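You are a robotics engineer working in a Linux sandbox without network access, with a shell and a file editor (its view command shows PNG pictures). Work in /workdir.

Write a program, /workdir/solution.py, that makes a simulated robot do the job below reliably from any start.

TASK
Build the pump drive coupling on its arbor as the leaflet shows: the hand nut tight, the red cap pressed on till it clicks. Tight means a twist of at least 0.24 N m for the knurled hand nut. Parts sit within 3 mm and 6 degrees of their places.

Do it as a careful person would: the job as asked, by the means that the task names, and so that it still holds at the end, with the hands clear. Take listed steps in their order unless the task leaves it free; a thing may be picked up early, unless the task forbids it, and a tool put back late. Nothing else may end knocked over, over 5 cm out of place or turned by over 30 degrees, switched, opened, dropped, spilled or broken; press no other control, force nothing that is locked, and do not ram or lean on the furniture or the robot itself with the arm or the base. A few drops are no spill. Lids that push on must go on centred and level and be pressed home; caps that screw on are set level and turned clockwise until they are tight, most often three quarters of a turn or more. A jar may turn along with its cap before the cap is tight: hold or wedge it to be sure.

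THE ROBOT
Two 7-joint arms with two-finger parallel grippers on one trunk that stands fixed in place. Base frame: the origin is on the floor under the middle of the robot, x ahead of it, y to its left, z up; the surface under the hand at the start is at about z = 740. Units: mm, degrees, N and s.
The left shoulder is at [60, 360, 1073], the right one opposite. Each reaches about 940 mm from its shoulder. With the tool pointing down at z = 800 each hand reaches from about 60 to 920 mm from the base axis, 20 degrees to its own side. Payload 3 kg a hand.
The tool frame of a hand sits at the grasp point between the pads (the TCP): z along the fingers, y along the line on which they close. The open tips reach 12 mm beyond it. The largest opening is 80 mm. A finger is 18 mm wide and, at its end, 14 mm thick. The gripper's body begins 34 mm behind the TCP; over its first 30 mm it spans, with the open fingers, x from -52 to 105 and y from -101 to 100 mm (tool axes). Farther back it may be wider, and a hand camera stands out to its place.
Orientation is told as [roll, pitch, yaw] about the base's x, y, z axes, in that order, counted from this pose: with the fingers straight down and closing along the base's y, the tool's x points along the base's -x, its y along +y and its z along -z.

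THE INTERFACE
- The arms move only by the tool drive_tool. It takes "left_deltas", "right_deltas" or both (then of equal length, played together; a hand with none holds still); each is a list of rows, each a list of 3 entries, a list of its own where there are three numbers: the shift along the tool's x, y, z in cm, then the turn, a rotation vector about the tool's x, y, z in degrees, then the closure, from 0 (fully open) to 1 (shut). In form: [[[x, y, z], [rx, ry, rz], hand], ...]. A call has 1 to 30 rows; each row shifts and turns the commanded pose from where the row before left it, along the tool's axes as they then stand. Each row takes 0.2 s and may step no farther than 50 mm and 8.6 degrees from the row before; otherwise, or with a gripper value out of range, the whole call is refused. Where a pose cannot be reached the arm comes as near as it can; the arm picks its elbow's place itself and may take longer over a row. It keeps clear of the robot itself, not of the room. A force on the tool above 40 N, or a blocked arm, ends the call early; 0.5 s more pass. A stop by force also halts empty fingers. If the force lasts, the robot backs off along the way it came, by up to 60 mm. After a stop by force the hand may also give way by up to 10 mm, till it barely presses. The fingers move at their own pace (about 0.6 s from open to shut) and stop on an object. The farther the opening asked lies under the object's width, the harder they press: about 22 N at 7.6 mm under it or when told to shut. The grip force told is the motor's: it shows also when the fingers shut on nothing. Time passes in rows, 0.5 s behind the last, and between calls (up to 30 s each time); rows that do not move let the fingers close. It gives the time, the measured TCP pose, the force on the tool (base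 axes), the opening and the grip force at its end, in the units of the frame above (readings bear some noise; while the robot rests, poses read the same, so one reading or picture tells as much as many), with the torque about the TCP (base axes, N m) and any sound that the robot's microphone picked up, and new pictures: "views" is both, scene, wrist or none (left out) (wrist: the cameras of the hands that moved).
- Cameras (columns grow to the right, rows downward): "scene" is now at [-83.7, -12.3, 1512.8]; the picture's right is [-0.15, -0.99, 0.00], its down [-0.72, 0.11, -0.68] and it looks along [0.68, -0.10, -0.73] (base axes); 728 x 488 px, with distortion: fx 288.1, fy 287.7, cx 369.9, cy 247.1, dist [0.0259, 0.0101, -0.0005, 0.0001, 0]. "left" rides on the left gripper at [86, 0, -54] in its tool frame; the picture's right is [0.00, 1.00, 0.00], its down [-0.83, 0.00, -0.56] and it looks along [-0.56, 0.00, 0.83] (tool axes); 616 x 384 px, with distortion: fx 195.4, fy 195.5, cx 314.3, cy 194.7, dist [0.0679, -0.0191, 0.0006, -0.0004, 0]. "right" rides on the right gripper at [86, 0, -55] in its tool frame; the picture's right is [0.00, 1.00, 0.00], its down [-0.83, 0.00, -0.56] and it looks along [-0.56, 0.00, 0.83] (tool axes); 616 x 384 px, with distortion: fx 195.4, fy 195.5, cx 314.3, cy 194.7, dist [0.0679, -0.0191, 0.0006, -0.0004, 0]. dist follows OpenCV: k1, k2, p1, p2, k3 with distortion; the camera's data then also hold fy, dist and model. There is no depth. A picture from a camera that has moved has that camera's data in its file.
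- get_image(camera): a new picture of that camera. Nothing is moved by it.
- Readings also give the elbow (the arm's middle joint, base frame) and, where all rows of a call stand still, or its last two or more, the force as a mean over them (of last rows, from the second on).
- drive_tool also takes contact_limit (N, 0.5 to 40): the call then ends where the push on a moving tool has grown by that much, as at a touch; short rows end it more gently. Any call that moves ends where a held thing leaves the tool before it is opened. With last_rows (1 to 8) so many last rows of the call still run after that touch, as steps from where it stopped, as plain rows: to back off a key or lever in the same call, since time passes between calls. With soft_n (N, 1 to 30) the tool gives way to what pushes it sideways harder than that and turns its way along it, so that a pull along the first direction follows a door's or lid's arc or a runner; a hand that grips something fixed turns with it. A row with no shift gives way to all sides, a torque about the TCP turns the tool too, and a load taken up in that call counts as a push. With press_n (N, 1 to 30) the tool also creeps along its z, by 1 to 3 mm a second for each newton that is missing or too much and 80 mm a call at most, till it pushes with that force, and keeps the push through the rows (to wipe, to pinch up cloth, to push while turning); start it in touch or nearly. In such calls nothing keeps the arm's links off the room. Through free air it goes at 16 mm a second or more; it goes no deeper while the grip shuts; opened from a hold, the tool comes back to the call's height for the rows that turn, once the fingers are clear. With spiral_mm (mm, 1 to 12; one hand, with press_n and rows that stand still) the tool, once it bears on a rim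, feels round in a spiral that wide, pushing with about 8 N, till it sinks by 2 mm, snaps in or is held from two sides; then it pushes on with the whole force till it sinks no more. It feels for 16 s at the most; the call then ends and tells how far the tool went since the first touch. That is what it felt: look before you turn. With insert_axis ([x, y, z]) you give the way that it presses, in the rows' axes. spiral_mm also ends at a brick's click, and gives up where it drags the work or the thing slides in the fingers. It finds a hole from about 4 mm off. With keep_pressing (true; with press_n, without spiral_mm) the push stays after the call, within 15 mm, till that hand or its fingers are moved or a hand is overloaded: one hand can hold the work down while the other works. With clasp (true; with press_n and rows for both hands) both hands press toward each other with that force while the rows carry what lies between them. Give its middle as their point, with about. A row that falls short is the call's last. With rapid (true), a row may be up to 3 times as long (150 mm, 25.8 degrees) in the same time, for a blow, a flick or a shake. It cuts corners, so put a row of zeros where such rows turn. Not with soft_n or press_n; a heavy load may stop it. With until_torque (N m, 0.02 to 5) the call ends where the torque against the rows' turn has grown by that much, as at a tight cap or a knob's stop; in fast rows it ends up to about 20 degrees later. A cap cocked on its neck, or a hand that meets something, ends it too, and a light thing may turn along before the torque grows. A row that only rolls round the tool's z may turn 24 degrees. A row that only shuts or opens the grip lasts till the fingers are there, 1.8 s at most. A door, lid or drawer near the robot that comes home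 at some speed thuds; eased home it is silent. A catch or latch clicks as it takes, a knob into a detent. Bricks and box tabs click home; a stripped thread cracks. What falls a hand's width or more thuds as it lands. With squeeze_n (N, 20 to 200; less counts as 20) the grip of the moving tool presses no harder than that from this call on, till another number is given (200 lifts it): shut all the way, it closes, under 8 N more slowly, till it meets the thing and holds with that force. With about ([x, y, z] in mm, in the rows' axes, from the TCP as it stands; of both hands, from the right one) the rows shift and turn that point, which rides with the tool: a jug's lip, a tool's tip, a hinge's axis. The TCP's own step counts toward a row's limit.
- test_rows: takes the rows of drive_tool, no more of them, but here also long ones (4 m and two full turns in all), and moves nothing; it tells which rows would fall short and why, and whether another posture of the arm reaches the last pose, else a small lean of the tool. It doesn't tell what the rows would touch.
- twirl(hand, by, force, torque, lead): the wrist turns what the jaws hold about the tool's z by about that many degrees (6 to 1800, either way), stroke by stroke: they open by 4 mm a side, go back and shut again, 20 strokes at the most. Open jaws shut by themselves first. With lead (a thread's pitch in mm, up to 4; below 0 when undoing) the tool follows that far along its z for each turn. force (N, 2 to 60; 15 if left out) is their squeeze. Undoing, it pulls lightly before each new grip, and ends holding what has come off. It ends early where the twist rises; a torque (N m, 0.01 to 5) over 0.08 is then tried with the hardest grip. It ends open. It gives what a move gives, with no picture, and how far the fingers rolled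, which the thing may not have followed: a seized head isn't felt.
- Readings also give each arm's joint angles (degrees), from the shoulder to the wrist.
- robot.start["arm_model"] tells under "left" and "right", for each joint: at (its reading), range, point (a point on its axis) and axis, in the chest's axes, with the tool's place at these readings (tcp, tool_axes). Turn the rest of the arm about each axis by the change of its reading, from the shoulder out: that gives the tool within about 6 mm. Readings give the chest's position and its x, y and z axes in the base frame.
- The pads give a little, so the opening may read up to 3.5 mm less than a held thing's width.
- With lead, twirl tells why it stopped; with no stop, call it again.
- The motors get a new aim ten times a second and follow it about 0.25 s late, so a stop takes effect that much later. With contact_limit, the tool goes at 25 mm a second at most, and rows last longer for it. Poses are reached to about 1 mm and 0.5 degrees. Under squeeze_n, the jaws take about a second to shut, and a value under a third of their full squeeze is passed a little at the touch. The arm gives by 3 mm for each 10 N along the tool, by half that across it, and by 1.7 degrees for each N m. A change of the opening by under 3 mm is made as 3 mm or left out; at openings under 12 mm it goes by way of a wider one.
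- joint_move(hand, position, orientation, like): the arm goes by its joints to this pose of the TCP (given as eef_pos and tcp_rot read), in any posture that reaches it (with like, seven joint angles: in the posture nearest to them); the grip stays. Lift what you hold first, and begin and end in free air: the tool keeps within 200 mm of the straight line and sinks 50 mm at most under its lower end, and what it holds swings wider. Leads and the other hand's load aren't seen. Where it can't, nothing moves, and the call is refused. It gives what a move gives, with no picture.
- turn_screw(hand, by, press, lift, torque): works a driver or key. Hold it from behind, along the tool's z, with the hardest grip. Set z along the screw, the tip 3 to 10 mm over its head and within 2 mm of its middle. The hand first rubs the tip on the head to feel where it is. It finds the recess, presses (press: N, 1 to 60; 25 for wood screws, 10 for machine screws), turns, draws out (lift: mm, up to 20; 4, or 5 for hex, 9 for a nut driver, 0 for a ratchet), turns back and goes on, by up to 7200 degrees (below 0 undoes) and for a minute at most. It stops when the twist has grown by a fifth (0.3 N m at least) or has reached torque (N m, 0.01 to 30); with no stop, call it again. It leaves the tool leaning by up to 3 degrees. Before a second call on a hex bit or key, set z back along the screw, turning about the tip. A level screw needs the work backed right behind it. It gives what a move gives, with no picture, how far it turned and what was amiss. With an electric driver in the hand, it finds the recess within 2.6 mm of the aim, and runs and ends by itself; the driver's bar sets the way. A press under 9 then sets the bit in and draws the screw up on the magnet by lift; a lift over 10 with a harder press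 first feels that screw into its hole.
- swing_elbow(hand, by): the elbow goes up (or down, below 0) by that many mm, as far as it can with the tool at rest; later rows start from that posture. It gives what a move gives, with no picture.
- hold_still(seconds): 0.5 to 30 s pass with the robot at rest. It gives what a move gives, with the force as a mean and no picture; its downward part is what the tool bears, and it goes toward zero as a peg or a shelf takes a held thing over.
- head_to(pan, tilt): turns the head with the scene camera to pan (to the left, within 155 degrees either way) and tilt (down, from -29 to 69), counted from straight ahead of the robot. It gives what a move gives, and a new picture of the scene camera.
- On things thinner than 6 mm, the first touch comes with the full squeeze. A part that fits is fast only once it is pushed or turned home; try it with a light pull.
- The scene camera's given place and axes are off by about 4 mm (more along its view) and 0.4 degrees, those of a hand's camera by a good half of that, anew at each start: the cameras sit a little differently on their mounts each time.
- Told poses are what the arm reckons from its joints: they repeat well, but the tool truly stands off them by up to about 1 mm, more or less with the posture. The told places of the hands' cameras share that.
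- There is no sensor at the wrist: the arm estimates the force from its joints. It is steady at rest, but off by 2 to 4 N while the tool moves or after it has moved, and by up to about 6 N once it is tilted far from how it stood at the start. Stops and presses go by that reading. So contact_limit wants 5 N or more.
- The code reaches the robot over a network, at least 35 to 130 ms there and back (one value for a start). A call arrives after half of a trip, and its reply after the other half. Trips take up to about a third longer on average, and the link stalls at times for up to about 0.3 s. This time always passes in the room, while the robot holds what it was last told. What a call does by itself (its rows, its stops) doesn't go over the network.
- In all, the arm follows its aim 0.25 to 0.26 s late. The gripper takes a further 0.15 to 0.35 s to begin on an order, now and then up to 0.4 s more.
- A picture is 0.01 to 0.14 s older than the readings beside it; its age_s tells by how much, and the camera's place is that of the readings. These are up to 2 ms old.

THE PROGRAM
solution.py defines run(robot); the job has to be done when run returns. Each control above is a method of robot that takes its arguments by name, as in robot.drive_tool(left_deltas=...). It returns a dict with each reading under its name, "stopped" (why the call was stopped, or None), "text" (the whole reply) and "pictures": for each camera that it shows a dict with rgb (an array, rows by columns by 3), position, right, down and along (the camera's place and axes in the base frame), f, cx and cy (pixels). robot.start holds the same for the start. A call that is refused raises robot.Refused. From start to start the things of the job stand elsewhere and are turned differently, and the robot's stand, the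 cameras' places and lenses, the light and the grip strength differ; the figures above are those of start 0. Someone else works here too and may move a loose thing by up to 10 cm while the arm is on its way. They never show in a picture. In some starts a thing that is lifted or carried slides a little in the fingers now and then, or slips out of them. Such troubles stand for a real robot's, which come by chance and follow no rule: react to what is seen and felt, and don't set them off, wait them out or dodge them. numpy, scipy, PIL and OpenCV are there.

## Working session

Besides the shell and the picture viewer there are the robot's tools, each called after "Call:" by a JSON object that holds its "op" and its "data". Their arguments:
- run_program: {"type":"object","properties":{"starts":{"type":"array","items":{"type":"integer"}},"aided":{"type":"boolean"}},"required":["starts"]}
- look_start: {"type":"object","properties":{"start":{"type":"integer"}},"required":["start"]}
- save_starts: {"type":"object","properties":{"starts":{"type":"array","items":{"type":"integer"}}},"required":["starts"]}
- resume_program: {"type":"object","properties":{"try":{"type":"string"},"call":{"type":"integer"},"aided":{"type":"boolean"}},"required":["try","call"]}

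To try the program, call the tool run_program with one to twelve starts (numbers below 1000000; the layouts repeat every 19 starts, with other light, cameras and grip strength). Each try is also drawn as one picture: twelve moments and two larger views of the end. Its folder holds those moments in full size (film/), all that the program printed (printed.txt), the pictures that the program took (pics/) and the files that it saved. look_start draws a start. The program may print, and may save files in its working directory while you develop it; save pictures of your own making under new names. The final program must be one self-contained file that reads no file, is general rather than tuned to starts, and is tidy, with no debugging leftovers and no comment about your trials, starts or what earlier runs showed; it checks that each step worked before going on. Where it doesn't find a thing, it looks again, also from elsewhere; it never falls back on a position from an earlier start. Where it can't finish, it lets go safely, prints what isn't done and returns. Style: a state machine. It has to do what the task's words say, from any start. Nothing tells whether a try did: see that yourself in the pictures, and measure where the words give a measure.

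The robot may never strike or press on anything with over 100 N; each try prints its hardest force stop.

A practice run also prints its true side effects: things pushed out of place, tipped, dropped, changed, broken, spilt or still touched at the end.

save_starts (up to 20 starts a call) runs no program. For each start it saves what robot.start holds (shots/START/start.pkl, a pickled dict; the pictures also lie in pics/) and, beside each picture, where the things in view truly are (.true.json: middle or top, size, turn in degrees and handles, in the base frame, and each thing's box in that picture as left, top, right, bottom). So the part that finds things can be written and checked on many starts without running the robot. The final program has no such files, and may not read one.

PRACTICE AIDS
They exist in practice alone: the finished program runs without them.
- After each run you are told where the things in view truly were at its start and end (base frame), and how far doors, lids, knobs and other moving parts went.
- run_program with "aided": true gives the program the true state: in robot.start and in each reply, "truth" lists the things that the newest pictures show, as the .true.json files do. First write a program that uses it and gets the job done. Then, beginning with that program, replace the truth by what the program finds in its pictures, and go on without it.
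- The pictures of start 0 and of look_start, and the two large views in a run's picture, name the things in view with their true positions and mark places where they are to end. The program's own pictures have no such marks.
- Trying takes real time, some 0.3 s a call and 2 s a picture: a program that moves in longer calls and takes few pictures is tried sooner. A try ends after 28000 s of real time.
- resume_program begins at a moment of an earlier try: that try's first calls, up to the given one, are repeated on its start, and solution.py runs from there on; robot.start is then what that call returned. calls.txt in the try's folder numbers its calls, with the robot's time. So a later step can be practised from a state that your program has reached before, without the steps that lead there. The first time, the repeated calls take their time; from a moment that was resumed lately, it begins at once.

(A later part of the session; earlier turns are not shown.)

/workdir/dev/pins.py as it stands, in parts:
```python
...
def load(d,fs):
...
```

```bash
cd /workdir; sed -n 900,1380p solution.py
```

```text
        steps, start = [], self.aim
        for aim in aims:
            count = int(abs(aim.yaw - start.yaw) // 45) + 1
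            steps += [start.toward(aim, (k + 1) / count).pose for k in range(count)]
            start = aim
        rows = [self.row(a, b) for a, b in zip([self.command] + steps, steps)]
        try:
            return "every row is in reach" in self.robot.test_rows(**{self.name + "_deltas": rows})["text"]
        except self.robot.Refused:
            return False

    def elbow_path(self, aims):
        """Where the elbow's two joints pass on the way through the aims, if the joints move as little as they can."""
        model, joints, path = self.model, self.joints, []
        for aim in self.plan_rows(aims, 60.0):
            link, points, axes = self.chest, [], []
            for point, axis, angle in zip(model["point"], model["axis"], joints - model["at"]):
                points.append(link.out(point))
                axes.append(link.R @ axis)
                rotation = turn(angle * np.array(axis))
                link = link * Pose(point - rotation @ point, rotation)
            tool = link * Pose(model["tcp"], np.transpose(model["tool_axes"]))
            slopes = np.vstack([np.cross(axes, tool.p - points).T / 1000, np.transpose(axes)])
            error = np.r_[np.degrees(aim.p - tool.p) / 1000, rotvec(aim.pose.R @ tool.R.T)]
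            joints = joints + slopes.T @ np.linalg.solve(slopes @ slopes.T + 1e-4 * np.eye(6), error)
            path += points[2:4]

    def untwist(self):
        """Takes out the twist that the upper arm gathers on its ways; the hand is high up, with no yaw or tilt."""
        for _ in range(4):
            if abs(self.joints[2]) > 24:
                like = self.joints + self.joints[2] * np.array([1, 0, -1, 0, 0, 0, 0])
                self.read(self.robot.joint_move(hand=self.name, position=self.aim.p.tolist(),
                                                orientation=[0.0, 0.0, 0.0], like=like.tolist()))
                self.aim = Aim(self.aim.p, 0)
                self.adopt(self.pose)

    def open_to(self, width, rest=0, **options):
        self.closure = float(np.clip(1 - width / 80.0, 0, 1))
        return self.drive(self.still(1 + rest), **options)

    def press(self, force, **options):
        """Pushes straight down with this force."""
        self.drive(self.still(5), press_n=force, insert_axis=(self.command.R.T @ -UP).tolist(), **options)
        self.adopt(self.pose)

    def look(self):
        reply = self.robot.get_image(camera=self.name)
        view = View(reply["pictures"][self.name], self.pose, self.width, self.mount, self.white)
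        self.white = view.white
        return view

    def wrist(self, aim):
        """The frame of the wrist's bend at this aim, with z along its axis."""
        axis = aim.pose.R[:, 2]
        inward = (self.shoulder - aim.p) * [1, 1, 0]
        inward -= axis * (inward @ axis)
        inward /= norm(inward)
        across = axis[[1, 2, 0]] * inward[[2, 0, 1]] - axis[[2, 0, 1]] * inward[[1, 2, 0]]
        return Pose(aim.p - 207 * axis + 88 * inward, np.array([axis, inward, across]).T)

    def easy_yaw(self, spot):
        """The yaw at this spot that leaves the wrist as much turn one way as the other."""
        return heading(spot - self.shoulder) - 45 * self.side

    def kink(self, aim):
        """The cost of a wrist that is straight or bent backward, where the arm would swing its elbow wide."""
        reach = self.wrist(aim).p - self.shoulder
        span = norm(reach)
        dip = np.arccos(min(1.0, (span ** 2 + FOREARM ** 2 - UPPER_ARM ** 2) / (2 * span * FOREARM)))
        cosine, sine, _ = flat(np.degrees(dip - np.arcsin(reach[2] / span)) + 12)
        ahead, aside, up = attitude(aim.yaw - heading(reach), aim.tilt)[:, 2]
        inward = -sine * ahead - cosine * up
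        return 100 * max(0.0, 0.27 - np.hypot(max(inward, 0), aside)) + 30 * max(0.0, 0.25 - inward)

    def strain(self, aim):
        """How awkward an aim is for this arm: endless where it is out of reach."""
        stretch = norm(self.wrist(aim).p - self.shoulder)
        roll = abs(aim.yaw - self.easy_yaw(aim.p))
        if not 220 < stretch < UPPER_ARM + FOREARM - 2.5 or roll > 162:
            return np.inf
        return ((roll / 100) ** 4 + max(0.0, stretch - 640) / 12 + max(0.0, 100 - self.side * aim.p[1]) / 150
                + self.kink(aim))


# ---------------------------------------------------------------- planning

TRAVEL = 930.0
HAND = np.vstack([solid.skin(8) for solid in (
    Solid((23, 102), -60, -34), Solid((27, 102), -80, -60), Solid((32, 102), -105, -80),
    Solid((13.5, 14), -88, -48, (-38.5, 0)), Solid((15, 22), -75, -34, (90, 0)),
    Solid((25, 8), -80, -68, (55, 0)))] + [Solid(55, -280, -105).skin(20)])
WRIST = Solid(58, -130, 130).skin(25)
EYE = np.array([86.0, 0.0, -54.0])
ELBOW_ROOM = 80.0
DETOUR = 40.0


class Thing(Body):
    """Something that was found on the bench or put on the arbor.

    studied: it needs no closer look; suspect: it did not go on as it was, so it has to be set down and looked at.
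    """

    def __init__(self, kind, pose, support=1.0, margin=2.0, studied=False, suspect=False):
        super().__init__(kind.solids, pose, margin)
        self.kind, self.support, self.studied, self.suspect = kind, support, studied, suspect

    @property
    def lean(self):
        return lean_of(self.pose)

    @property
    def centre(self):
        return self.kind.middle(self.pose)

    def askew(self):
        """The small turn, in radians, by which it is off standing or lying level."""
        x, y, z = self.pose.R[:, 2]
        return np.array([y, -x, 0]) * z / np.hypot(x, y) if abs(z) < 0.707 else np.array([-y, x, 0]) * np.sign(z)


def finger_depth(tilt):
    """How far the fingers reach below the TCP."""
    return 12 * np.cos(np.radians(tilt)) + 9 * abs(np.sin(np.radians(tilt)))


@functools.lru_cache(maxsize=None)
def finger_points(widths):
    return np.vstack([solid.skin(7) for width in widths for solid in fingers(width)])


def room_at(arm, aim, widths, bodies):
    """The room that the hand and wrist have at this aim, with the fingers at these openings."""
    pose, wrist = aim.pose, arm.wrist(aim)
    points = np.vstack([pose.out(HAND), wrist.out(WRIST)])
    return min(points[:, 2].min() - BENCH - 4,
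               clearance(np.vstack([points, pose.out(finger_points(widths))]), bodies))


def room_above(arm, aim, widths, bodies):
    """The least room on the straight way down to this aim."""
    room = room_at(arm, aim, widths, bodies)
    for rise in (30, 70, 120):
        if room > 0 and aim.p[2] + rise < TRAVEL + 20:
            room = min(room, room_at(arm, aim.raised(rise), widths, bodies))
    return room


def crowding(room):
    return np.inf if room <= 0 else 30 / (room + 1.5) - 30 / 21.5


def route(arm, start, end, bodies):
    """Aims that lead from start to end past the tall bodies; where needed, the hand draws back or levels to turn."""
    def gates(aim):
        inward = np.r_[420, 200 * arm.side, aim.p[2]] - aim.p
        drawn = [(0, aim)] + [(pull, aim.shifted(min(pull, norm(way)) * way / (norm(way) + 1e-6)))
                              for pull in (70, 150, 280) for way in (inward, inward * [1, 0, 0])]
        return drawn + [(pull + 40, Aim(gate.p, gate.yaw)) for pull, gate in drawn[:5:2] if abs(aim.tilt) > 20]

    def leg_is_clear(a, b):
        count = int(max(norm(b.p - a.p) / 30, abs(b.yaw - a.yaw) / 15, abs(b.tilt - a.tilt) / 15)) + 1
        steps = [a.toward(b, k / count) for k in range(1, count + (b not in (start, end)))]
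        return all(arm.strain(aim) < np.inf and arm.kink(aim) < most_kink and room_at(arm, aim, (80,), bodies) > 0
                   for aim in steps)

    for most_kink in (max(arm.kink(start), arm.kink(end)) + 10, np.inf):
        firsts = [(pull, gate) for pull, gate in gates(start) if not pull or leg_is_clear(start, gate)]
        lasts = [(pull, gate) for pull, gate in gates(end) if not pull or leg_is_clear(end, gate)]
        pairs = sorted(itertools.product(firsts, lasts), key=lambda pair: pair[0][0] + pair[1][0])
        for (early, first), (late, last) in pairs:
            if leg_is_clear(first, last):
                return [first] * (early > 0) + [last] * (late > 0) + [end]
    return None


def centred(held, kind):
    """A part's pose in the tool's frame, square between the pads as they set it, and foot first if it flips."""
    axis = held.R[:, 2]
    square = turn(np.degrees(np.cross(axis, axis * [1, 0, 1]))) @ held.R
    held = Pose(kind.middle(held) * [1, 0, 1] - kind.height / 2 * square[:, 2], square)
    return kind.reversed(held) if kind.flips and axis[2] > 0 else held


class Grasp:
    """A way to take a part: the arm, the hand's yaw and tilt, and how much wider than the part the jaws open.

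    tip: how high above the part's underside the fingers end; along: how far from the middle of a lying part.
    aside: how far the part is off the middle of the jaws, which then draw it in; back: how far the hand stands back.
    skew: how far the jaws are turned from square to a lying part; such a hold only serves to fetch it into the open.
    """

    def __init__(self, arm, part, yaw, tilt, tip, along=0.0, back=0.0, skew=0.0, spare=0.0, aside=0.0):
        self.arm, self.part, self.yaw, self.tilt = arm, part, yaw, tilt
        self.tip, self.along, self.back, self.skew, self.aside = tip, along, back, skew, aside
        self.opening = np.abs(flat(skew)) @ [part.kind.grip, part.kind.height, 0] + spare

    @property
    def aim(self):
        part, axis, (cosine, sine, _) = self.part, self.part.pose.R[:, 2], flat(self.tilt)
        yaw = self.yaw + self.skew + (wrap(heading(axis) - self.yaw, 180) if part.lean == 90 else 0)
        rise = self.tip + finger_depth(self.tilt) - part.kind.depth(part.lean)
        behind = np.sign(sine) * max(0.0, 12 * abs(sine) - 9 * cosine) + self.back
        x, y, z = rise * UP + behind * flat(yaw) + self.aside * flat(yaw + 90)
        a, b, _ = part.askew()
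        return Aim(part.centre + self.along * axis + [x + b * z, y - a * z, z + a * y - b * x],
                   yaw, self.tilt + np.degrees(flat(yaw + 90) @ [a, b, 0]))

    def hold(self, hand):
        """The part's pose in the tool's frame once the jaws have shut on it there."""
        part = self.part
        return centred(hand.inverse() * spun(part.kind, part.pose, self.skew), part.kind)

    def holds(self, width):
        """Tells whether jaws that stand so wide can have the part between them."""
        sizes = (self.part.kind.grip, self.part.kind.height)[:1 + bool(self.skew)]
        return min(sizes) - 5 < width < norm(sizes) + 3

    def room(self, bodies):
        shut = self.part.kind.grip
        widths = (shut, (shut + self.opening) / 2, self.opening) if self.aside or self.skew else (shut, self.opening)
        return room_above(self.arm, self.aim, widths, bodies)


def grasps(arms, part, fine):
    """The grasps of a part that are in reach, each with its cost; fine adds those for tight corners."""
    kind = part.kind
    if part.lean == 90:
        yaws = wrap(heading(part.pose.R[:, 2])) + np.array([-360, -180, 0, 180, 360])
        holds = [(10 * abs(share), dict(along=share * kind.height)) for share in (0, -0.2, 0.2, -0.35, 0.35)]
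        holds += fine * [(abs(wrap(skew, 90)) / 3 + 2 * back, dict(skew=skew, back=back))
                         for skew in range(-75, 91, 15) if skew for back in (0, 5)]
        holds = [(cost + 10 * k, dict(hold, tip=tip)) for cost, hold in holds
                 for k, tip in enumerate((1.5, 0.6 * kind.radius))]
    else:
        yaws = range(-270, 271, 5 if fine else 10)
        floor = BENCH + 0.5 - part.centre[2] + kind.height / 2
        holds = [(7 * k + 2 * back, dict(tip=tip, back=back)) for k, tip in enumerate(kind.tips) if tip > floor
                 for back in (0, 4)[:1 + fine]]
    tilts = (-22, -8, 8, 22, 38, 45, 49, 53) if fine else (-15, 0, 15, 30, 45, 52)
    jaws = [(0, 22, 0), (4, 12, 0)] + fine * [(10, 8, 0), (12, 32, -11), (12, 32, 11), (16, 57, -24), (16, 57, 24)]
    for tilt, arm, yaw, (hold_cost, hold) in itertools.product(tilts, arms, yaws, holds):
        snug = Grasp(arm, part, yaw, tilt, **hold)
        aim = snug.aim
        slant = abs(part.pose.R[:, 2] @ flat(aim.yaw - snug.skew + 90)) * kind.radius
        cost = hold_cost + 0.16 * abs(tilt) + 7 * (tilt < 0) + 4 * (tilt > 50) + slant ** 2 + arm.strain(aim)
        if cost < np.inf and slant < 6 and arm.strain(aim.at_height(TRAVEL)) < np.inf:
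            for jaw_cost, spare, aside in jaws:
                if snug.opening + spare <= 80:
                    yield cost + jaw_cost, Grasp(arm, part, yaw, tilt, spare=spare, aside=aside, **hold)


class Put:
    """A way to set a held part on a place: the hand's yaw, how far above the place it lets go, and the part's lean."""

    def __init__(self, place, yaw, drop=0.0, lean=0.0):
        self.place, self.yaw, self.drop, self.lean = place, yaw, drop, lean

    def aim(self, held, rise=0.0):
        """The aim at which the part's foot is so far above its place."""
        tilt = np.degrees(np.arctan2(held.R[0, 2], -held.R[2, 2]))
        tilt -= np.sign(tilt) * self.lean
        return Aim(self.place.p + rise * UP - attitude(self.yaw, tilt) @ held.p, self.yaw, tilt)


def put_room(arm, kind, held, put, bodies):
    return room_above(arm, put.aim(held, put.drop), (kind.grip + 10,), bodies)


def ranked_puts(arm, kind, held, places, bodies):
    """Yields the ways to set a held part on one of its places, with their costs. Far places are filled first."""
    def options():
        for place in places:
            level = Put(place, 0.0).aim(held).pose * held
            first = (place.yaw - level.yaw) % kind.period if kind.period else 0
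            for yaw in np.arange(first - 270, 271, kind.period or 15):
                cost = 0.2 * (max(other.p[0] for other in places) - place.p[0]) + arm.strain(Put(place, yaw).aim(held))
                for drop in np.unique(np.round(kind.fall * np.array([0, 0.5, 1]))):
                    yield cost + 0.25 * drop, Put(place, yaw, drop)

    def blindness(put):
        hover = put.aim(held, kind.hover).pose
        watched = np.vstack([(hover * held).out(kind.inner), put.place.out(kind.inner * [1, 1, 0] + kind.height * UP)])
        near = [body for body in bodies if body.distance(put.place.p[None])[0] < 40]
        return 12 * hidden(watched, hover.out(EYE), near, 2.0).mean()

    if abs(Put(places[0], 0.0).aim(held).tilt) < 58:
        yield from cheapest_first(options(), lambda put: crowding(put_room(arm, kind, held, put, bodies)), blindness)


def bench_put(grasp, held, spot, yaw):
    """The way to set a held part on the bench so that it settles a quarter turn nearer upright, or else as it lay."""
    kind, lean = grasp.part.kind, grasp.part.lean
    tipping = np.degrees(np.arctan2(kind.radius, kind.height / 2))
    nearer = lean - 90 + np.array([0, 0.3, 0.55]) * (tipping if lean == 90 else 90 - tipping)
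    for angle in [lean] if grasp.skew else [*nearer[nearer >= 0], lean]:
        put = Put(Pose(spot + (kind.depth(angle) - flat(angle)[0] * kind.height / 2) * UP), yaw, lean=angle)
        aim = put.aim(held)
        lowest = min(aim.pose.out(HAND)[:, 2].min() - 4.5, aim.p[2] - finger_depth(aim.tilt) - 1)
        put.drop = max(0.0, BENCH - lowest)
        if put.drop < 4:
            break
    return put


def ranked_grasps(arms, parts, places, bodies):
    """Yields the grasps of like parts with their costs, which count what it takes to get the part home from there."""
    kind, known = parts[0].kind, {}
    rest = [body for body in bodies if body not in parts]

    def onward(grasp):
        if grasp.skew:
            return 2 * DETOUR
        held = grasp.hold(grasp.aim.pose)
        key = grasp.arm, *np.round(held.p), *np.round(held.R[:, 0 if kind.period else 2], 2)
        if key not in known:
            by_bench = DETOUR * (2 if 0 < grasp.part.lean == bench_put(grasp, held, BENCH * UP, 0).lean else 1)
            known[key] = min(next(ranked_puts(grasp.arm, kind, held, places, rest), [np.inf])[0], by_bench)
        return known[key]

    def tightness(grasp):
        return crowding(grasp.room([body for body in bodies if body is not grasp.part]))

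    def tier(fine):
        if fine:
            yield DETOUR, None
        options = ((cost + DETOUR * fine + 40 * max(0.0, 0.6 - part.support), grasp)
                   for part in parts for cost, grasp in grasps(arms, part, fine))
        yield from cheapest_first(options, onward, tightness)

    return (two for two in heapq.merge(tier(False), tier(True), key=lambda two: two[0]) if two[1])


# ---------------------------------------------------------------- the job

THREAD_PITCH = 1.75
NUT_HOME = 96.0
NUT_TWIST = 0.26
FIRM_SQUEEZE = 30.0
SURE = 0.6
LOOKOUTS = [(470, 330), (710, 330), (710, 90), (470, 90)]


class Stuck(Exception):
    """The job can't go on."""


class Interrupted(Exception):
    """A move through free air ended early."""


class Job:
    """A state machine: each state does one step, checks it and returns the next state."""

    def __init__(self, robot):
        self.robot = robot
        self.arms = [Arm(robot, "left"), Arm(robot, "right")]
        self.arbor, self.calibrated, self.firm, self.clicked = None, False, False, False
        self.tall, self.holders, self.loose, self.stack = [], [], [], []
        self.views, self.refuted, self.fruitless = [], [], []
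        self.fallen, self.unconfirmed = {}, []
        self.grasp = self.gripped = self.held = self.put = self.nut = None
        self.tries = collections.Counter()

    def run(self):
        state = self.find_arbor
        while state:
            try:
                state = state()
            except Interrupted:
                state = self.recover
            except (Stuck, self.robot.Refused) as reason:
                state = self.give_up(reason)

    # ---- what is known

    @property
    def kind(self):
        """The kind of part that comes next."""
        return ORDER[len(self.stack)] if len(self.stack) < len(ORDER) else None

    def bodies(self, but=None):
        known = [self.arbor] + self.stack + self.tall + self.holders + self.loose
        return [body for body in known if body not in (but, None)]

    def fitted(self, kind):
        return [thing for thing in self.stack if thing.kind is kind]

    def places(self):
        """The poses that the next part may have when it is home."""
        spots, yaw = [self.arbor.pose.p], self.arbor.pose.yaw
        if self.kind is PIN:
            spots = [self.stack[0].pose.out([*hole, 0]) for hole in HOLES]
        elif self.kind is BUSH:
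            spots = [pin.pose.p for pin in self.fitted(PIN)]
        elif self.kind is PUMP_HUB:
            yaw += np.mean([wrap(heading(bush.pose.p - spots[0]) - yaw - HOLE_ANGLES[0], 90)
                            for bush in self.fitted(BUSH)])
        return [upright(*spot[:2], self.arbor.pose.p[2] + self.kind.seat, yaw) for spot in spots
                if all(norm((spot - other.pose.p)[:2]) > 15 for other in self.fitted(self.kind))]

    def place(self):
        """The place that the present part is bound for."""
        return min(self.places(), key=lambda place: norm(place.p - self.put.place.p))

    def host(self):
        """The part that takes the present one, or None if the arbor does."""
        return min(self.fitted({PIN: DRIVE_HUB, BUSH: PIN}.get(self.kind)), default=None,
                   key=lambda thing: norm(thing.pose.p - self.put.place.p))

    def holding(self):
        return self.grasp.holds(self.arm.width)

    def rise(self):
        """How far the held part is above its place."""
        return (self.arm.pose * self.held).p[2] - self.put.place.p[2]

    def count(self, what):
        """Counts a try at a step of the present part, and gives the number of those before it."""
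        self.tries[what, len(self.stack)] += 1
        return self.tries[what, len(self.stack)] - 1

    def attempt(self, what, most):
        done = self.count(what)
        if done >= most:
            raise Stuck(f"{most} tries to {what} failed")
        return done

    def credit(self, thing):
        """How far to believe in a thing: the less, the more often the hand has come for it in vain."""
        return 0.7 ** sum(other.kind is thing.kind and norm(other.centre - thing.centre) < 15 for other in self.refuted)

    def tried_in_vain(self, grasp):
        """Tells whether the hand has failed to get down to a grasp much like this one."""
        aim = grasp.aim
        return any(arm is grasp.arm and norm(other.p - aim.p) < 8 and abs(other.yaw - aim.yaw) < 12
                   and abs(other.tilt - aim.tilt) < 3 for arm, other in self.fruitless)

    def shift_arbor(self, pose):
        change = pose * self.arbor.pose.inverse()
        for thing in self.stack:
            thing.pose = change * thing.pose
        self.arbor.pose = self.arm.arbor = pose

    def register(self, view, part):
        """Moves the arbor and all on it to where this view shows them."""
        start = upright(*self.arbor.pose.p[:2], BENCH, self.arbor.pose.yaw)
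        fit = fit_model([view], ARBOR.solids, start, [3, 3, 0.5, 0, 0, 0.3], self.bodies(self.arbor) + [part],
                        (7, 5, 3, 2, 1.5, 1.5))
        if fit.support > 0.45 and fit.count > 40:
            self.shift_arbor(fit.pose)

    # ---- moving about

    def way_to(self, arm, aim):
        """Aims from where the hand is, up, across and down to this aim; None if there is no way."""
        start, end = (point.at_height(max(point.p[2], TRAVEL)) for point in (arm.aim, aim))
        across = route(arm, start, end, self.tall)
        if across:
            way = [start] + across + [aim]
            if clearance(arm.elbow_path(way), self.tall, 2 * ELBOW_ROOM) > ELBOW_ROOM:
                return way
        return None

    def can_go(self, arm, aim):
        self.use(arm)
        way = self.way_to(arm, aim)
        return bool(way) and arm.reaches(way)

    def glide(self, *aims, **options):
        """Moves the working hand through free air."""
        if self.arm.move(*aims, rest=2, **options):
            raise Interrupted

    def go(self, aim):
        way = self.way_to(self.arm, aim)
        if not way:
            raise Interrupted
```

```bash
cd /workdir; sed -n 1380,1890p solution.py
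```

```text
            raise Interrupted
        self.glide(*way)

    def park(self):
        """Takes the working hand home; if the elbow is in the way, the arm is first set right in the open."""
        arm = self.arm
        if norm(arm.aim.p - arm.home.p) > 1:
            halts = [arm.home] if self.way_to(arm, arm.home) else [Aim([500, 100 * arm.side, 1100], 0), arm.home]
            for halt in halts:
                self.glide(*self.way_to(arm, halt) or [arm.aim.at_height(max(arm.aim.p[2], TRAVEL)), halt])
                arm.untwist()

    def use(self, arm):
        """Makes this the working arm, and takes the other one out of its way."""
        if arm is not self.arm:
            self.park()
            self.arm = arm
            if arm.arbor:
                self.shift_arbor(arm.arbor)

    def straighten(self):
        """Lets the working arm start afresh from home if its elbow has wandered far."""
        if abs(self.arm.joints[2]) > 40:
            self.park()

    # ---- looking

    def look_round(self, round_number):
        """Pictures of the bench from both hands; each round takes them from other places."""
        shift, yaw = [(0, 0), (-45, 20), (-20, -20), (-70, 0)][round_number % 4]
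        views = []
        self.straighten()
        for arm in sorted(self.arms, key=lambda arm: arm is not self.arm):
            self.use(arm)
            arm.closure = 0.0
            for x, y in LOOKOUTS[::(-1) ** round_number]:
                aim = Aim([x + shift, (y + shift / 2) * arm.side, 950], yaw * arm.side)
                if self.way_to(arm, aim):
                    self.go(aim)
                    views.append(arm.look())
        return views

    def look_about(self, spot):
        """Pictures of a spot from close by, from each side that the nearer hand can get to."""
        arm, views = self.arms[int(spot[1] < 0)], []
        self.use(arm)
        arm.closure = 0.0
        for yaw in arm.easy_yaw(spot) + np.array([-135, -45, 45, 135]):
            for back, height in itertools.product((50, 130, 210), (BENCH + 120, TRAVEL)):
                aim = Aim(spot - back * flat(yaw), yaw).at_height(height)
                if arm.strain(aim) < 8 and room_above(arm, aim, (80,), self.bodies()) > 10 and self.can_go(arm, aim):
                    self.go(aim)
                    views.append(arm.look())
                    break
        return views

    def search(self, kind, views, area, fallen=False, propped=False):
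        """The things of this kind that the views show in an area, the likeliest first."""
        rests = [turned(kind, range(0, 180, 10 if kind is PIN else 15) if lean == 90 or kind is RACK else [0], lean)
                 for lean in (kind.leans if fallen else [0])]
        if kind is WASHER:
            rests.append([kind.resting().raised(STAND.height)])
        bodies = self.bodies()
        spots = free_spots(area, 3 if kind.radius < 40 else 6, bodies, fallen)
        tries = 3 + ORDER[len(self.stack):].count(kind) + 2 * (kind is PIN)
        things = [Thing(kind, fit.pose, fit.support) for fit in find(views, kind, spots, rests, bodies, tries, propped)]
        for thing in things:
            thing.support *= self.credit(thing)
        return sorted(things, key=lambda thing: -thing.support)

    # ---- states: finding things

    def find_arbor(self):
        round_number = self.attempt("find the arbor and the leaflet", 3)
        self.arbor, self.tall = None, []
        for arm in self.arms:
            self.arm = arm
            self.glide(arm.aim.at_height(arm.home.p[2]), arm.home)
        self.views = self.look_round(round_number)
        fits = find(self.views, ARBOR, free_spots((400, 900, -400, 400), 6, []), [turned(ARBOR, range(-90, 90, 15))])
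        if not fits:
            return self.find_arbor
        self.arbor = Thing(ARBOR, fits[0].pose, margin=1)
        x, y, _ = self.arbor.pose.p
        fits = find(self.views, LEAFLET, free_spots((x + 90, x + 330, y - 280, y + 280), 6, []),
                    [[upright(0, 0, 0, yaw) for yaw in range(-12, 13, 3)]], [self.arbor])
        if not fits:
            return self.find_arbor
        leaflet = Thing(LEAFLET, fits[0].pose, margin=8)
        self.tall = [leaflet] + find_walls(self.views, self.arbor.pose.p, [self.arbor, leaflet])
        return self.calibrate

    def calibrate(self):
        """Corrects each hand's camera by looking at the bare arbor from three sides."""
        self.attempt("calibrate the cameras", 3)
        for arm in sorted(self.arms, key=lambda arm: arm is not self.arm):
            self.use(arm)
            above, views = self.arbor.pose.p + (ARBOR_TIP + 38) * UP, []
            for yaw in (0, 90, 180):
                (self.glide if views else self.go)(Aim(above, -arm.side * yaw))
                views.append(arm.look())
            fit = fit_model(views, ARBOR.solids, self.arbor.pose, [10, 10, 0.7, 0, 0, 3],
                            reaches=(9, 7, 5, 3, 2, 1.5, 1.5), mount_slack=[3, 3, 3, 0.3, 0.3, 0.3])
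            if fit.support < 0.4:
                return self.calibrate
            arm.mount = fit.mount
            self.shift_arbor(fit.pose)
            for view in self.views:
                if view.white is arm.white:
                    view.correct(arm.mount)
            self.views += views[::2]
        self.tall[0].pose = fit_at_rest(self.views, LEAFLET, self.tall[0].pose, shift=10).pose
        self.calibrated = True
        return self.take_stock

    def survey(self):
        """Takes new pictures of the bench; from the second time on also round the arbor and where the part fell."""
        round_number = self.attempt("find the part where a hand can take it", 8)
        self.views = self.look_round(1 + round_number)
        if round_number:
            self.views += self.look_about(self.arbor.pose.p)
            if self.kind in self.fallen:
                self.views += self.look_about(self.fallen[self.kind])
        return self.take_stock

    def take_stock(self):
        """Finds the loose parts and their holders in the newest round of pictures."""
        stands = [holder for holder in self.holders if holder.kind is STAND]
        self.holders, self.loose = [], []
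        x, y, _ = self.arbor.pose.p
        area = (x - 375, x + 390, y - 615, y + 560)
        wanted = collections.Counter(ORDER[len(self.stack):])

        def candidates(kind):
            found = [] if kind in self.fallen else self.search(kind, self.views, area)
            if sum(thing.support > 0.55 for thing in found) < wanted[kind]:
                found = self.search(kind, self.views, area, fallen=True)
            return found

        self.holders += self.search(RACK, self.views, area)[:1]
        for kind in (DRIVE_HUB, PUMP_HUB, BUSH, CAP):
            if wanted[kind]:
                self.loose += candidates(kind)[:wanted[kind]]
        brass = [candidates(kind) for kind in (COLLAR, NUT) if wanted[kind]]
        pairs = [pair for pair in itertools.product(*filter(None, brass))
                 if len(pair) < 2 or norm(pair[0].centre - pair[1].centre) > NUT.radius]
        self.loose += max(pairs, key=lambda pair: sum(thing.support for thing in pair), default=[])
        for washer in candidates(WASHER)[:1] if wanted[WASHER] else []:
            self.loose.append(washer)
            if abs(washer.pose.p[2] - BENCH - STAND.height) < 2:
                stands = [Thing(STAND, fit_stand(self.views, washer), margin=0.5)]
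        self.holders += stands
        if wanted[PIN]:
            self.loose += candidates(PIN)[:wanted[PIN]]
        return self.choose

    def study(self):
        """Looks from several sides at a part that lies or is in doubt."""
        part = self.grasp.part
        self.attempt("make the part out", 12)
        views = self.look_about(part.centre)
        part.studied = True
        if views:
            self.loose.remove(part)
            x, y, _ = part.centre
            found = self.search(part.kind, views, (x - 30, x + 30, y - 30, y + 30), fallen=True, propped=True)[:1]
            if found and found[0].support > 0.45 * self.credit(found[0]):
                found[0].studied = True
                self.loose += found
            else:
                self.refuted.append(part)
        return self.choose

    # ---- states: taking a part

    def choose(self):
        """Picks the part to take next and the way to take it."""
        if self.kind is None:
            return self.finish
        parts = [part for part in self.loose if part.kind is self.kind]
        if not parts:
            return self.survey
        self.straighten()
        options = ranked_grasps(self.arms, parts, self.places(), self.bodies())
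        for _, grasp in itertools.islice((two for two in options if not self.tried_in_vain(two[1])), 60):
            self.grasp, part = grasp, grasp.part
            maybe_overturned = self.kind in self.fallen and not self.kind.flips
            if not part.studied and (part.lean or part.support < SURE or maybe_overturned):
                return self.study
            if self.can_go(grasp.arm, grasp.aim):
                return self.approach
        if self.tall[0].margin > 3:
            self.tall[0].margin = 3
            return self.choose
        self.refuted += parts
        return self.survey

    def approach(self):
        """Looks at the part and its neighbours from above, then at the part from close by."""
        grasp, part, arm = self.grasp, self.grasp.part, self.arm
        self.attempt("get at the part", 14)
        arm.closure = 0.0
        self.go(grasp.aim.at_height(TRAVEL))
        if not self.undisturbed(arm.look(), part) and self.count("look for what was moved") < 2:
            return self.survey
        if grasp.room(self.bodies(part)) <= 0:
            return self.choose
        arm.closure = 1 - grasp.opening / 80
        self.glide(grasp.aim.raised(35))
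        fit = examine([arm.look()], part.kind, part.pose, self.bodies(part))
        if fit.support > 0.4:
            part.pose = fit.pose
        elif not part.studied:
            return self.miss
        return self.grip if grasp.room(self.bodies(part)) > -1 else self.choose

    def undisturbed(self, view, part):
        """Tells whether the part and what stands round it are still there, and fits them anew."""
        for thing in self.loose + self.holders:
            if norm(thing.centre - part.centre) < 240:
                fit = examine([view], thing.kind, thing.pose, self.bodies(thing))
                if fit.count >= 12 and thing.support > 0.5 and fit.support < (0.15 if thing.kind is PIN else 0.35):
                    return False
                if fit.count >= 12 and fit.support > 0.7 and thing in self.loose and not thing.studied:
                    thing.pose = fit.pose
        return True

    def grip(self):
        grasp, part, arm = self.grasp, self.grasp.part, self.arm
        stopped = arm.move(*[grasp.aim.raised(rise) for rise in (25, 4, 2, 0)], step=10, contact_limit=8)
        if norm(arm.pose.p - grasp.aim.p) > 3.5:
            self.fruitless.append((arm, grasp.aim))
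            self.glide(arm.aim.at_height(TRAVEL))
            return self.miss if "force" in (stopped or "") else self.choose
        self.held = self.gripped = grasp.hold(arm.pose)
        arm.open_to(0)
        if not self.holding():
            self.held = None
            arm.open_to(grasp.opening)
            return self.miss
        self.loose.remove(part)
        self.put, self.clicked = None, False
        arm.move(arm.aim.raised(20), step=10, free=False)
        return self.carry

    def miss(self):
        """The part wasn't as it seemed: the hand draws back to look again."""
        self.refuted.append(self.grasp.part)
        self.glide(self.arm.aim.at_height(TRAVEL))
        return self.survey

    def carry(self):
        """Brings the part over its place; where this hold doesn't allow that, it is set down to be taken anew."""
        if not self.holding():
            return self.lost
        if self.grasp.skew or self.grasp.part.suspect:
            return self.stage
        options = ranked_puts(self.arm, self.kind, self.held, self.places(), self.bodies())
        for _, put in itertools.islice(options, 25):
            if self.can_go(self.arm, put.aim(self.held, put.drop)):
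                self.put = put
                self.go(put.aim(self.held).at_height(TRAVEL))
                return self.align
        return self.stage

    def stage(self):
        """Sets the part down, so that it can be looked at and taken anew."""
        if not self.holding():
            return self.lost
        self.attempt("get a hold that suits the place", 6)
        self.loose.append(self.set_down())
        return self.choose

    def set_down(self):
        """Lays the held part on a free spot of the bench, and gives it as it should lie there."""
        arm, kind, bodies = self.arm, self.kind, self.bodies()

        def options():
            for spot in grid(range(400, 600, 30), range(-240, 241, 30), BENCH):
                room = clearance(spot[None], bodies, 150) - kind.radius
                cost = 20 * crowding(room / 5 - 3) + abs(spot[1]) / 40
                for yaw in arm.easy_yaw(spot) + 45 * arm.side + np.arange(-180, 181, 45):
                    put = bench_put(self.grasp, self.held, spot, yaw)
                    sideways = abs(wrap(yaw - heading(spot - arm.shoulder), 180))
                    yield cost + sideways / 10 + arm.strain(put.aim(self.held)), put

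        for _, put in itertools.islice(cheapest_first(options(), lambda put: crowding(
                put_room(arm, kind, self.held, put, bodies))), 25):
            if self.can_go(arm, put.aim(self.held, put.drop)):
                self.go(put.aim(self.held, 30))
                low = put.aim(self.held, put.drop - 0.5)
                break
        else:
            low = arm.aim.at_height(BENCH + finger_depth(arm.aim.tilt))
        arm.move(low, step=5, free=False, contact_limit=7)
        part = Thing(kind, arm.pose * self.held, support=0.5)
        self.fallen[kind] = part.centre
        self.let_go()
        return part

    def let_go(self):
        self.arm.open_to(self.arm.width + 11, rest=1)
        self.held = None
        self.arm.move(self.arm.aim.raised(40), step=10, rest=2)

    def lost(self):
        """The part has left the fingers; over its place it may have fallen home."""
        self.held, self.fallen[self.kind] = None, self.arm.pose.p
        self.attempt("keep hold of the part", 6)
        self.glide(self.arm.aim.at_height(max(self.arm.aim.p[2], TRAVEL)))
        over_place = self.put and norm((self.arm.pose.p - self.put.place.p)[:2]) < 40
        return self.inspect if over_place else self.survey

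    def recover(self):
        """Goes on after a move that ended early."""
        if self.held and not self.holding():
            return self.lost
        self.attempt("get through without a touch", 4)
        if self.held:
            return self.carry
        self.park()
        return self.screw if self.nut else self.survey if self.calibrated else self.find_arbor

    # ---- states: putting it on

    def align(self):
        """Holds the part just over its place and measures both; a pin in doubt also higher up, clear of the arbor."""
        arm, kind = self.arm, self.kind
        again = self.attempt("set the part on its place", 15) % 4
        if again == 3:
            return self.stage
        if arm.move(self.put.aim(self.held, min(kind.hover, self.rise() + 8)), step=10, rest=2, contact_limit=8):
            arm.move(arm.aim.raised(12), step=10, rest=2)
        if not self.holding():
            return self.lost
        view = arm.look()
        self.register(view, Body(kind.solids, arm.pose * self.held))
        fit = find_in_hand(view, kind, self.held, self.bodies())
        if kind is PIN and (again or norm(fit.pose.p - self.held.p) > 4):
            self.glide(arm.aim.raised(70), step=20)
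            fit = find_in_hand(arm.look(), kind, self.held, self.bodies())
        if fit.support > 0.4:
            self.held = fit.pose
        host = self.host()
        if host:
            others = self.bodies(host) + [Body(kind.solids, view.hand * self.held)]
            fit = fit_model([view], host.kind.solids, host.pose, [0.7, 0.7, 0.2, 0, 0, 1], others, (3, 2, 1.5, 1.5))
            if fit.support > 0.4:
                host.pose = fit.pose
        self.put.place = self.place()
        if kind.period:
            self.put.yaw += wrap(self.put.place.yaw - (self.put.aim(self.held).pose * self.held).yaw, kind.period)
        if put_room(arm, kind, self.held, self.put, self.bodies()) < -2:
            return self.carry
        self.glide(self.put.aim(self.held, self.rise()), step=10)
        return self.insert

    def insert(self):
        """Lowers the part, and feels for the way where it meets something."""
        arm, put = self.arm, self.put
        arm.sounds, felt = "", []
        slid = max(0.0, (arm.pose * self.gripped).p[2] - (arm.pose * self.held).p[2] - 2)
        while self.rise() > put.drop + 2.5:
            before = self.rise()
            arm.move(arm.aim.raised((put.drop or -1.5) - slid - before), step=2.5, free=False, contact_limit=7)
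            if not self.holding():
                return self.lost
            if before - self.rise() < 1.5 and self.rise() > put.drop + 2.5:
                if felt and felt[-1] - self.rise() < 5:
                    return self.align
                felt.append(self.rise())
                arm.press(8, spiral_mm=3)
        return self.press_cap if self.kind is CAP else self.release

    def press_cap(self):
        for force in (10, 14):
            if "snap" not in self.arm.sounds:
                self.arm.press(force)
        self.clicked = "snap" in self.arm.sounds
        return self.release

    def release(self):
        self.let_go()
        return self.inspect

    def seated(self, pose):
        """Fits the present part at this pose or above it, in one picture or, if need be, in more."""
        kind, best = self.kind, Fit(pose)
        slack = np.array([0.7, 0.7, 2, 0, 0, 2 * (kind.period > 0)])
        for look in (lambda: [self.arm.look()], lambda: self.look_about(pose.p)):
            for view in look() if best.support < 0.55 else []:
                before = self.arbor.pose
                self.register(view, Body(kind.solids, pose))
                pose = self.arbor.pose * before.inverse() * pose
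                for rise in range(0, int(kind.hover), 4):
                    fit = fit_model([view], kind.solids, pose.raised(rise), slack, self.bodies())
                    fit.support *= (1 if rise == 0 else 0.75) * min(1, fit.count / 12)
                    if fit.support > best.support:
                        best = fit
        return best

    def inspect(self):
        """Checks that the part sits where it belongs; one that sits too high is taken again."""
        kind, fit = self.kind, self.seated(self.place())
        if fit.support < 0.42:
            self.fallen[kind] = fit.pose.p
            return self.survey
        too_high = fit.pose.p[2] - self.place().p[2]
        if kind is CAP and not self.clicked and too_high < 8:
            return self.push_cap
        if too_high > 3.5:
            self.loose.append(Thing(kind, fit.pose, studied=True))
            return self.choose
        part = Thing(kind, fit.pose.raised(-too_high), margin=1)
        if kind is NUT:
            self.nut = part
            return self.screw
        self.stack.append(part)
        return self.choose

    def push_cap(self):
        """Presses the cap on with the tips of the shut fingers."""
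        arm, top = self.arm, self.place().p + CAP.height * UP
        force = 20 + 7 * self.attempt("make the cap click", 2)
        arm.closure = 1.0
        self.go(Aim(top + 28 * UP, arm.easy_yaw(top)))
        arm.move(arm.aim.raised(-18), step=2.5, free=False, contact_limit=6)
        arm.press(force)
        self.clicked = "snap" in arm.sounds
        arm.move(arm.aim.raised(40), step=10)
        arm.open_to(40)
        return self.inspect

    # ---- states: the nut

    def nut_gap(self):
        return self.nut.pose.p[2] - self.arbor.pose.p[2] - NUT_HOME

    def stroke(self, angle, **options):
        """Grips the nut, turns it clockwise and lets go; gives the angle turned."""
        arm, nut = self.arm, self.nut
        start = Aim(nut.pose.p + (NUT.tips[0] + finger_depth(0)) * UP, arm.easy_yaw(nut.pose.p) + angle / 2)
        arm.closure = 1 - (NUT.grip + 14) / 80
        if norm((arm.aim.p - start.p)[:2]) > 5 or abs(arm.aim.tilt) > 3:
            self.go(start.raised(40))
        arm.move(start.at_height(arm.aim.p[2]), start, rest=1)
        arm.open_to(0)
        self.firm = arm.squeeze > FIRM_SQUEEZE
        if not self.holding():
            arm.open_to(NUT.grip + 14)
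            raise Stuck("the nut does not sit on its thread")
        room = max(0.0, self.nut_gap())
        arm.move(Aim(start.p - min(room, THREAD_PITCH * angle / 360) * UP, start.yaw - angle), free=False, **options)
        angle = start.yaw - arm.aim.yaw
        pull = np.clip(0.06 * arm.force, -0.6, 0.6) * [1, 1, 0]
        nut.pose = nut.pose.shifted(pull - min(room, THREAD_PITCH * angle / 360) * UP)
        arm.open_to(NUT.grip + 14)
        return angle

    def screw(self):
        """Runs the nut down its thread."""
        while self.nut_gap() > 0.1:
            self.stroke(220)
        return self.tighten

    def tighten(self):
        """Turns the nut till it stands against the asked twist, and sees that it is down."""
        last = self.attempt("tighten the nut", 8) >= 5
        for _ in range(1 if self.firm else 4):
            self.stroke(150)
        tight = all(self.stroke(60, until_torque=NUT_TWIST) < 40 for _ in range(2))
        self.glide(self.arm.aim.raised(40), step=10)
        fit = self.seated(self.place().raised(NUT_HOME - NUT.seat))
        if fit.pose.p[2] - self.arbor.pose.p[2] > NUT.seat - 2:
            self.nut = None
            self.loose.append(Thing(NUT, fit.pose, studied=True, suspect=True))
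            return self.choose
        if fit.pose.p[2] - self.arbor.pose.p[2] > NUT_HOME + 2.5:
            self.nut.pose = fit.pose
            return self.screw
        if not tight and not last:
            return self.tighten
        if not tight:
            self.unconfirmed.append("the nut is down, but the fingers slip on it below the asked twist")
        self.stack.append(self.nut)
        self.nut = None
        return self.choose

    # ---- the end

    def finish(self):
        self.park()
        print(f"Not done: {'; '.join(self.unconfirmed)}." if self.unconfirmed else "The coupling is built.")

    def give_up(self, reason):
        try:
            if self.held and self.holding():
                self.set_down()
            self.park()
        except (Interrupted, self.robot.Refused):
            print("The hand could not be taken clear.")
        if self.kind:
            print(f"Not done: {', '.join(kind.name for kind in ORDER[len(self.stack):])} ({reason}).")


def run(robot):
    Job(robot).run()
```

```bash
cd /workdir; cat mk.sh; ls dev; cat dev/ed.py; cat > dev/ev.py <<'E'
import sys,glob,json,os
import numpy as np
for d in sorted(glob.glob('runs/'+sys.argv[1])):
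    out=[]
    for f in sorted(glob.glob(d+'/pics/*.json')):
        n=os.path.basename(f)[:-5]
        if n.startswith('000'): continue
        j=json.load(open(f)); p=np.array(j['position'])
        out.append((n,p))
    # lookout pictures: camera at z = 950+54
    s=''.join('L' if abs(p[2]-1004.5)<2.5 else '.' for n,p in out)
    idx=[out[i][0] for i in range(1,len(s)-3) if s[i:i+4]=='LLLL' and s[i-1]!='L']
    print(d,s,idx)
E
python3 dev/ev.py '036*'
```

```text
#!/bin/sh
# ./mk.sh        development build;  ./mk.sh final   clean build;  ./mk.sh xN   experiment
cd /workdir
case "$1" in
final) cat dev/p[0-9][0-9]_*.py | grep -v '# DBG' > solution.py;;
"") cat dev/p[0-9][0-9]_*.py dev/dbg.py > solution.py;;
*) cat dev/p[0-9][0-9]_*.py dev/dbg.py dev/$1.py > solution.py;;
esac
python3 -m py_compile solution.py
al.py
an.sh
c1.py
c2.py
c3.py
cs.py
dbg.py
dims.py
dv.py
e1.py
e2.py
e3.py
e4.py
ed.py
fs.py
fs2.py
g1.py
g2.py
geo.py
i1.py
k1.py
k2.py
layouts.pkl
lib0.py
meas0.py
mont.py
mounts.pkl
mounts2.pkl
p00_head.py
p10_geom.py
p20_models.py
p30_view.py
p40_find.py
p50_arm.py
p60_plan.py
p70_job.py
pins.py
rep.py
rod.py
rod2.py
st.py
sv.py
t1.py
t10.py
t11.py
t12.py
t13.py
t14.py
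t2.py
t3.py
t5.py
t6.py
t7.py
t8.py
t9.py
tl.py
truth.py
v1.py
v2.py
v3.py
w1.py
x1.py
x2.py
x3.py
x3b.py
x4.py
x5.py
x6.py
x7.py
xlib.py
def sub(f,*pairs):
    f='/workdir/dev/'+f; s=open(f).read()
    for a,b in zip(pairs[::2],pairs[1::2]):
        assert a in s,(f,a)
        s=s.replace(a,b)
    open(f,'w').write(s)
def between(f,a,b,new):
    f='/workdir/dev/'+f; s=open(f).read(); i=s.index(a); j=s.index(b,i)
    open(f,'w').write(s[:i]+new+s[j:])
runs/036_start62 LLLLLLLL..............L...L....L...L...L...L...L.........L.............. []
runs/036_start63 LLLLLLLL..............L...L...L...L...L.L....LLLLLLLLL...L...L...L.............LLLLLLLL......................... ['206_right', '348_right']
runs/036_start64 LLLLLLLL..............L...L....L...L.......L...................L............ []
runs/036_start65 LLLLLLLL..............L...L.LLLLLLLLL..................L...L...L.....LLLLLLLLL.....LLLLLLLL................L...L........ ['132_right', '315_right', '359_right']
runs/036_start66 LLLLLLLL..........L...L.L....LLLLLLLLL...L...............L.....LLLLLLLL..LLLLLLLL................................................. ['121_left', '266_left', '291_right']
runs/036_start67 LLLLLLLL........LLLLLLLL............L...L....L...L...L...L...L.........LLLLLLLL..........LLLLLLLL.............L... ['060_right', '312_right', '378_right']
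runs/036_start68 LLLLLLLL......LLLLLLLL....L...L...L...L...........L...L.LLLLLLLLL............................ ['047_right', '239_right']
runs/036_start69 LLLLLLLL..............L...L...L...L...L.LLLLLLLL....L.LLLLLLLLL...............L............ ['188_right', '235_right']
runs/036_start70 LLLLLLLL........LLLLLLLL........L...L...L...L......LLLLLLLL..LLLLLLLL.........L...L.......L.......L...L........ ['060_right', '214_left', '244_left']
runs/036_start71 LLLLLLLL..........L...L...L...L...L...L...L...L...L.....L.................. []
```

```bash
cd /workdir; cat > dev/ev2.py <<'E'
import sys,glob,json,os
import numpy as np
from PIL import Image, ImageDraw
rows=[]
for d in sorted(glob.glob('runs/'+sys.argv[1])):
    out=[]
    for f in sorted(glob.glob(d+'/pics/*.json')):
        n=os.path.basename(f)[:-5]
        if n.startswith('000'): continue
        j=json.load(open(f)); p=np.array(j['position'])
        out.append((n,p))
    s=''.join('L' if abs(p[2]-1004.5)<2.5 else '.' for n,p in out)
    calls=[l.split() for l in open(d+'/calls.txt')]
    for i in range(1,len(s)-3):
        if s[i:i+4]=='LLLL' and s[i-1]!='L':
            k=i+ (1 if s[i:i+9]=='L'*9 else 0)
            print(d[5:],[(n,np.round(p).astype(int).tolist()) for n,p in out[k-2:k]],'->',out[k][0])
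            rows.append([(d,n) for n,p in out[k-2:k]])
W,H=400,250
im=Image.new('RGB',(4*W,H*((len(rows)+1)//2)))
for r,row in enumerate(rows):
    for c,(d,n) in enumerate(row):
        t=Image.open(f'{d}/pics/{n}.png').convert('RGB').resize((W,H))
        ImageDraw.Draw(t).text((4,4),d[-2:]+' '+n,fill=(255,0,255))
        im.paste(t,((r%2*2+c)*W,r//2*H))
im.save('/tmp/ev.png')
E
python3 dev/ev2.py '036*'
```

```text
036_start63 [('203_right', [785, -32, 915]), ('206_right', [345, -37, 1004])] -> 208_right
036_start63 [('338_right', [668, -205, 985]), ('340_right', [668, -207, 846])] -> 348_right
036_start65 [('123_right', [746, 109, 879]), ('132_right', [346, -38, 1005])] -> 134_right
036_start65 [('307_right', [824, -48, 889]), ('315_right', [346, -38, 1005])] -> 317_right
036_start65 [('354_right', [661, -108, 914]), ('357_right', [839, -179, 984])] -> 359_right
036_start66 [('119_left', [598, -62, 914]), ('121_left', [344, 38, 1004])] -> 124_left
036_start66 [('254_left', [814, -52, 1022]), ('256_left', [814, -51, 890])] -> 266_left
036_start66 [('285_right', [586, -422, 985]), ('287_right', [586, -423, 850])] -> 291_right
036_start67 [('048_right', [470, -91, 1030]), ('050_right', [469, -90, 903])] -> 060_right
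036_start67 [('302_right', [690, -325, 1021]), ('304_right', [690, -324, 895])] -> 312_right
036_start67 [('368_right', [521, -446, 984]), ('370_right', [520, -446, 851])] -> 378_right
036_start68 [('040_right', [635, -102, 959]), ('043_right', [721, -16, 959])] -> 047_right
036_start68 [('231_right', [645, -201, 873]), ('239_right', [345, -40, 1004])] -> 242_right
036_start69 [('177_right', [649, -321, 1006]), ('179_right', [650, -321, 873])] -> 188_right
036_start69 [('232_right', [843, -324, 873]), ('235_right', [346, -39, 1005])] -> 237_right
036_start70 [('047_right', [523, 20, 1030]), ('050_right', [523, 22, 903])] -> 060_right
036_start70 [('207_left', [963, 257, 1031]), ('209_left', [964, 257, 905])] -> 214_left
036_start70 [('236_left', [964, 257, 1029]), ('238_left', [963, 258, 904])] -> 244_left
```

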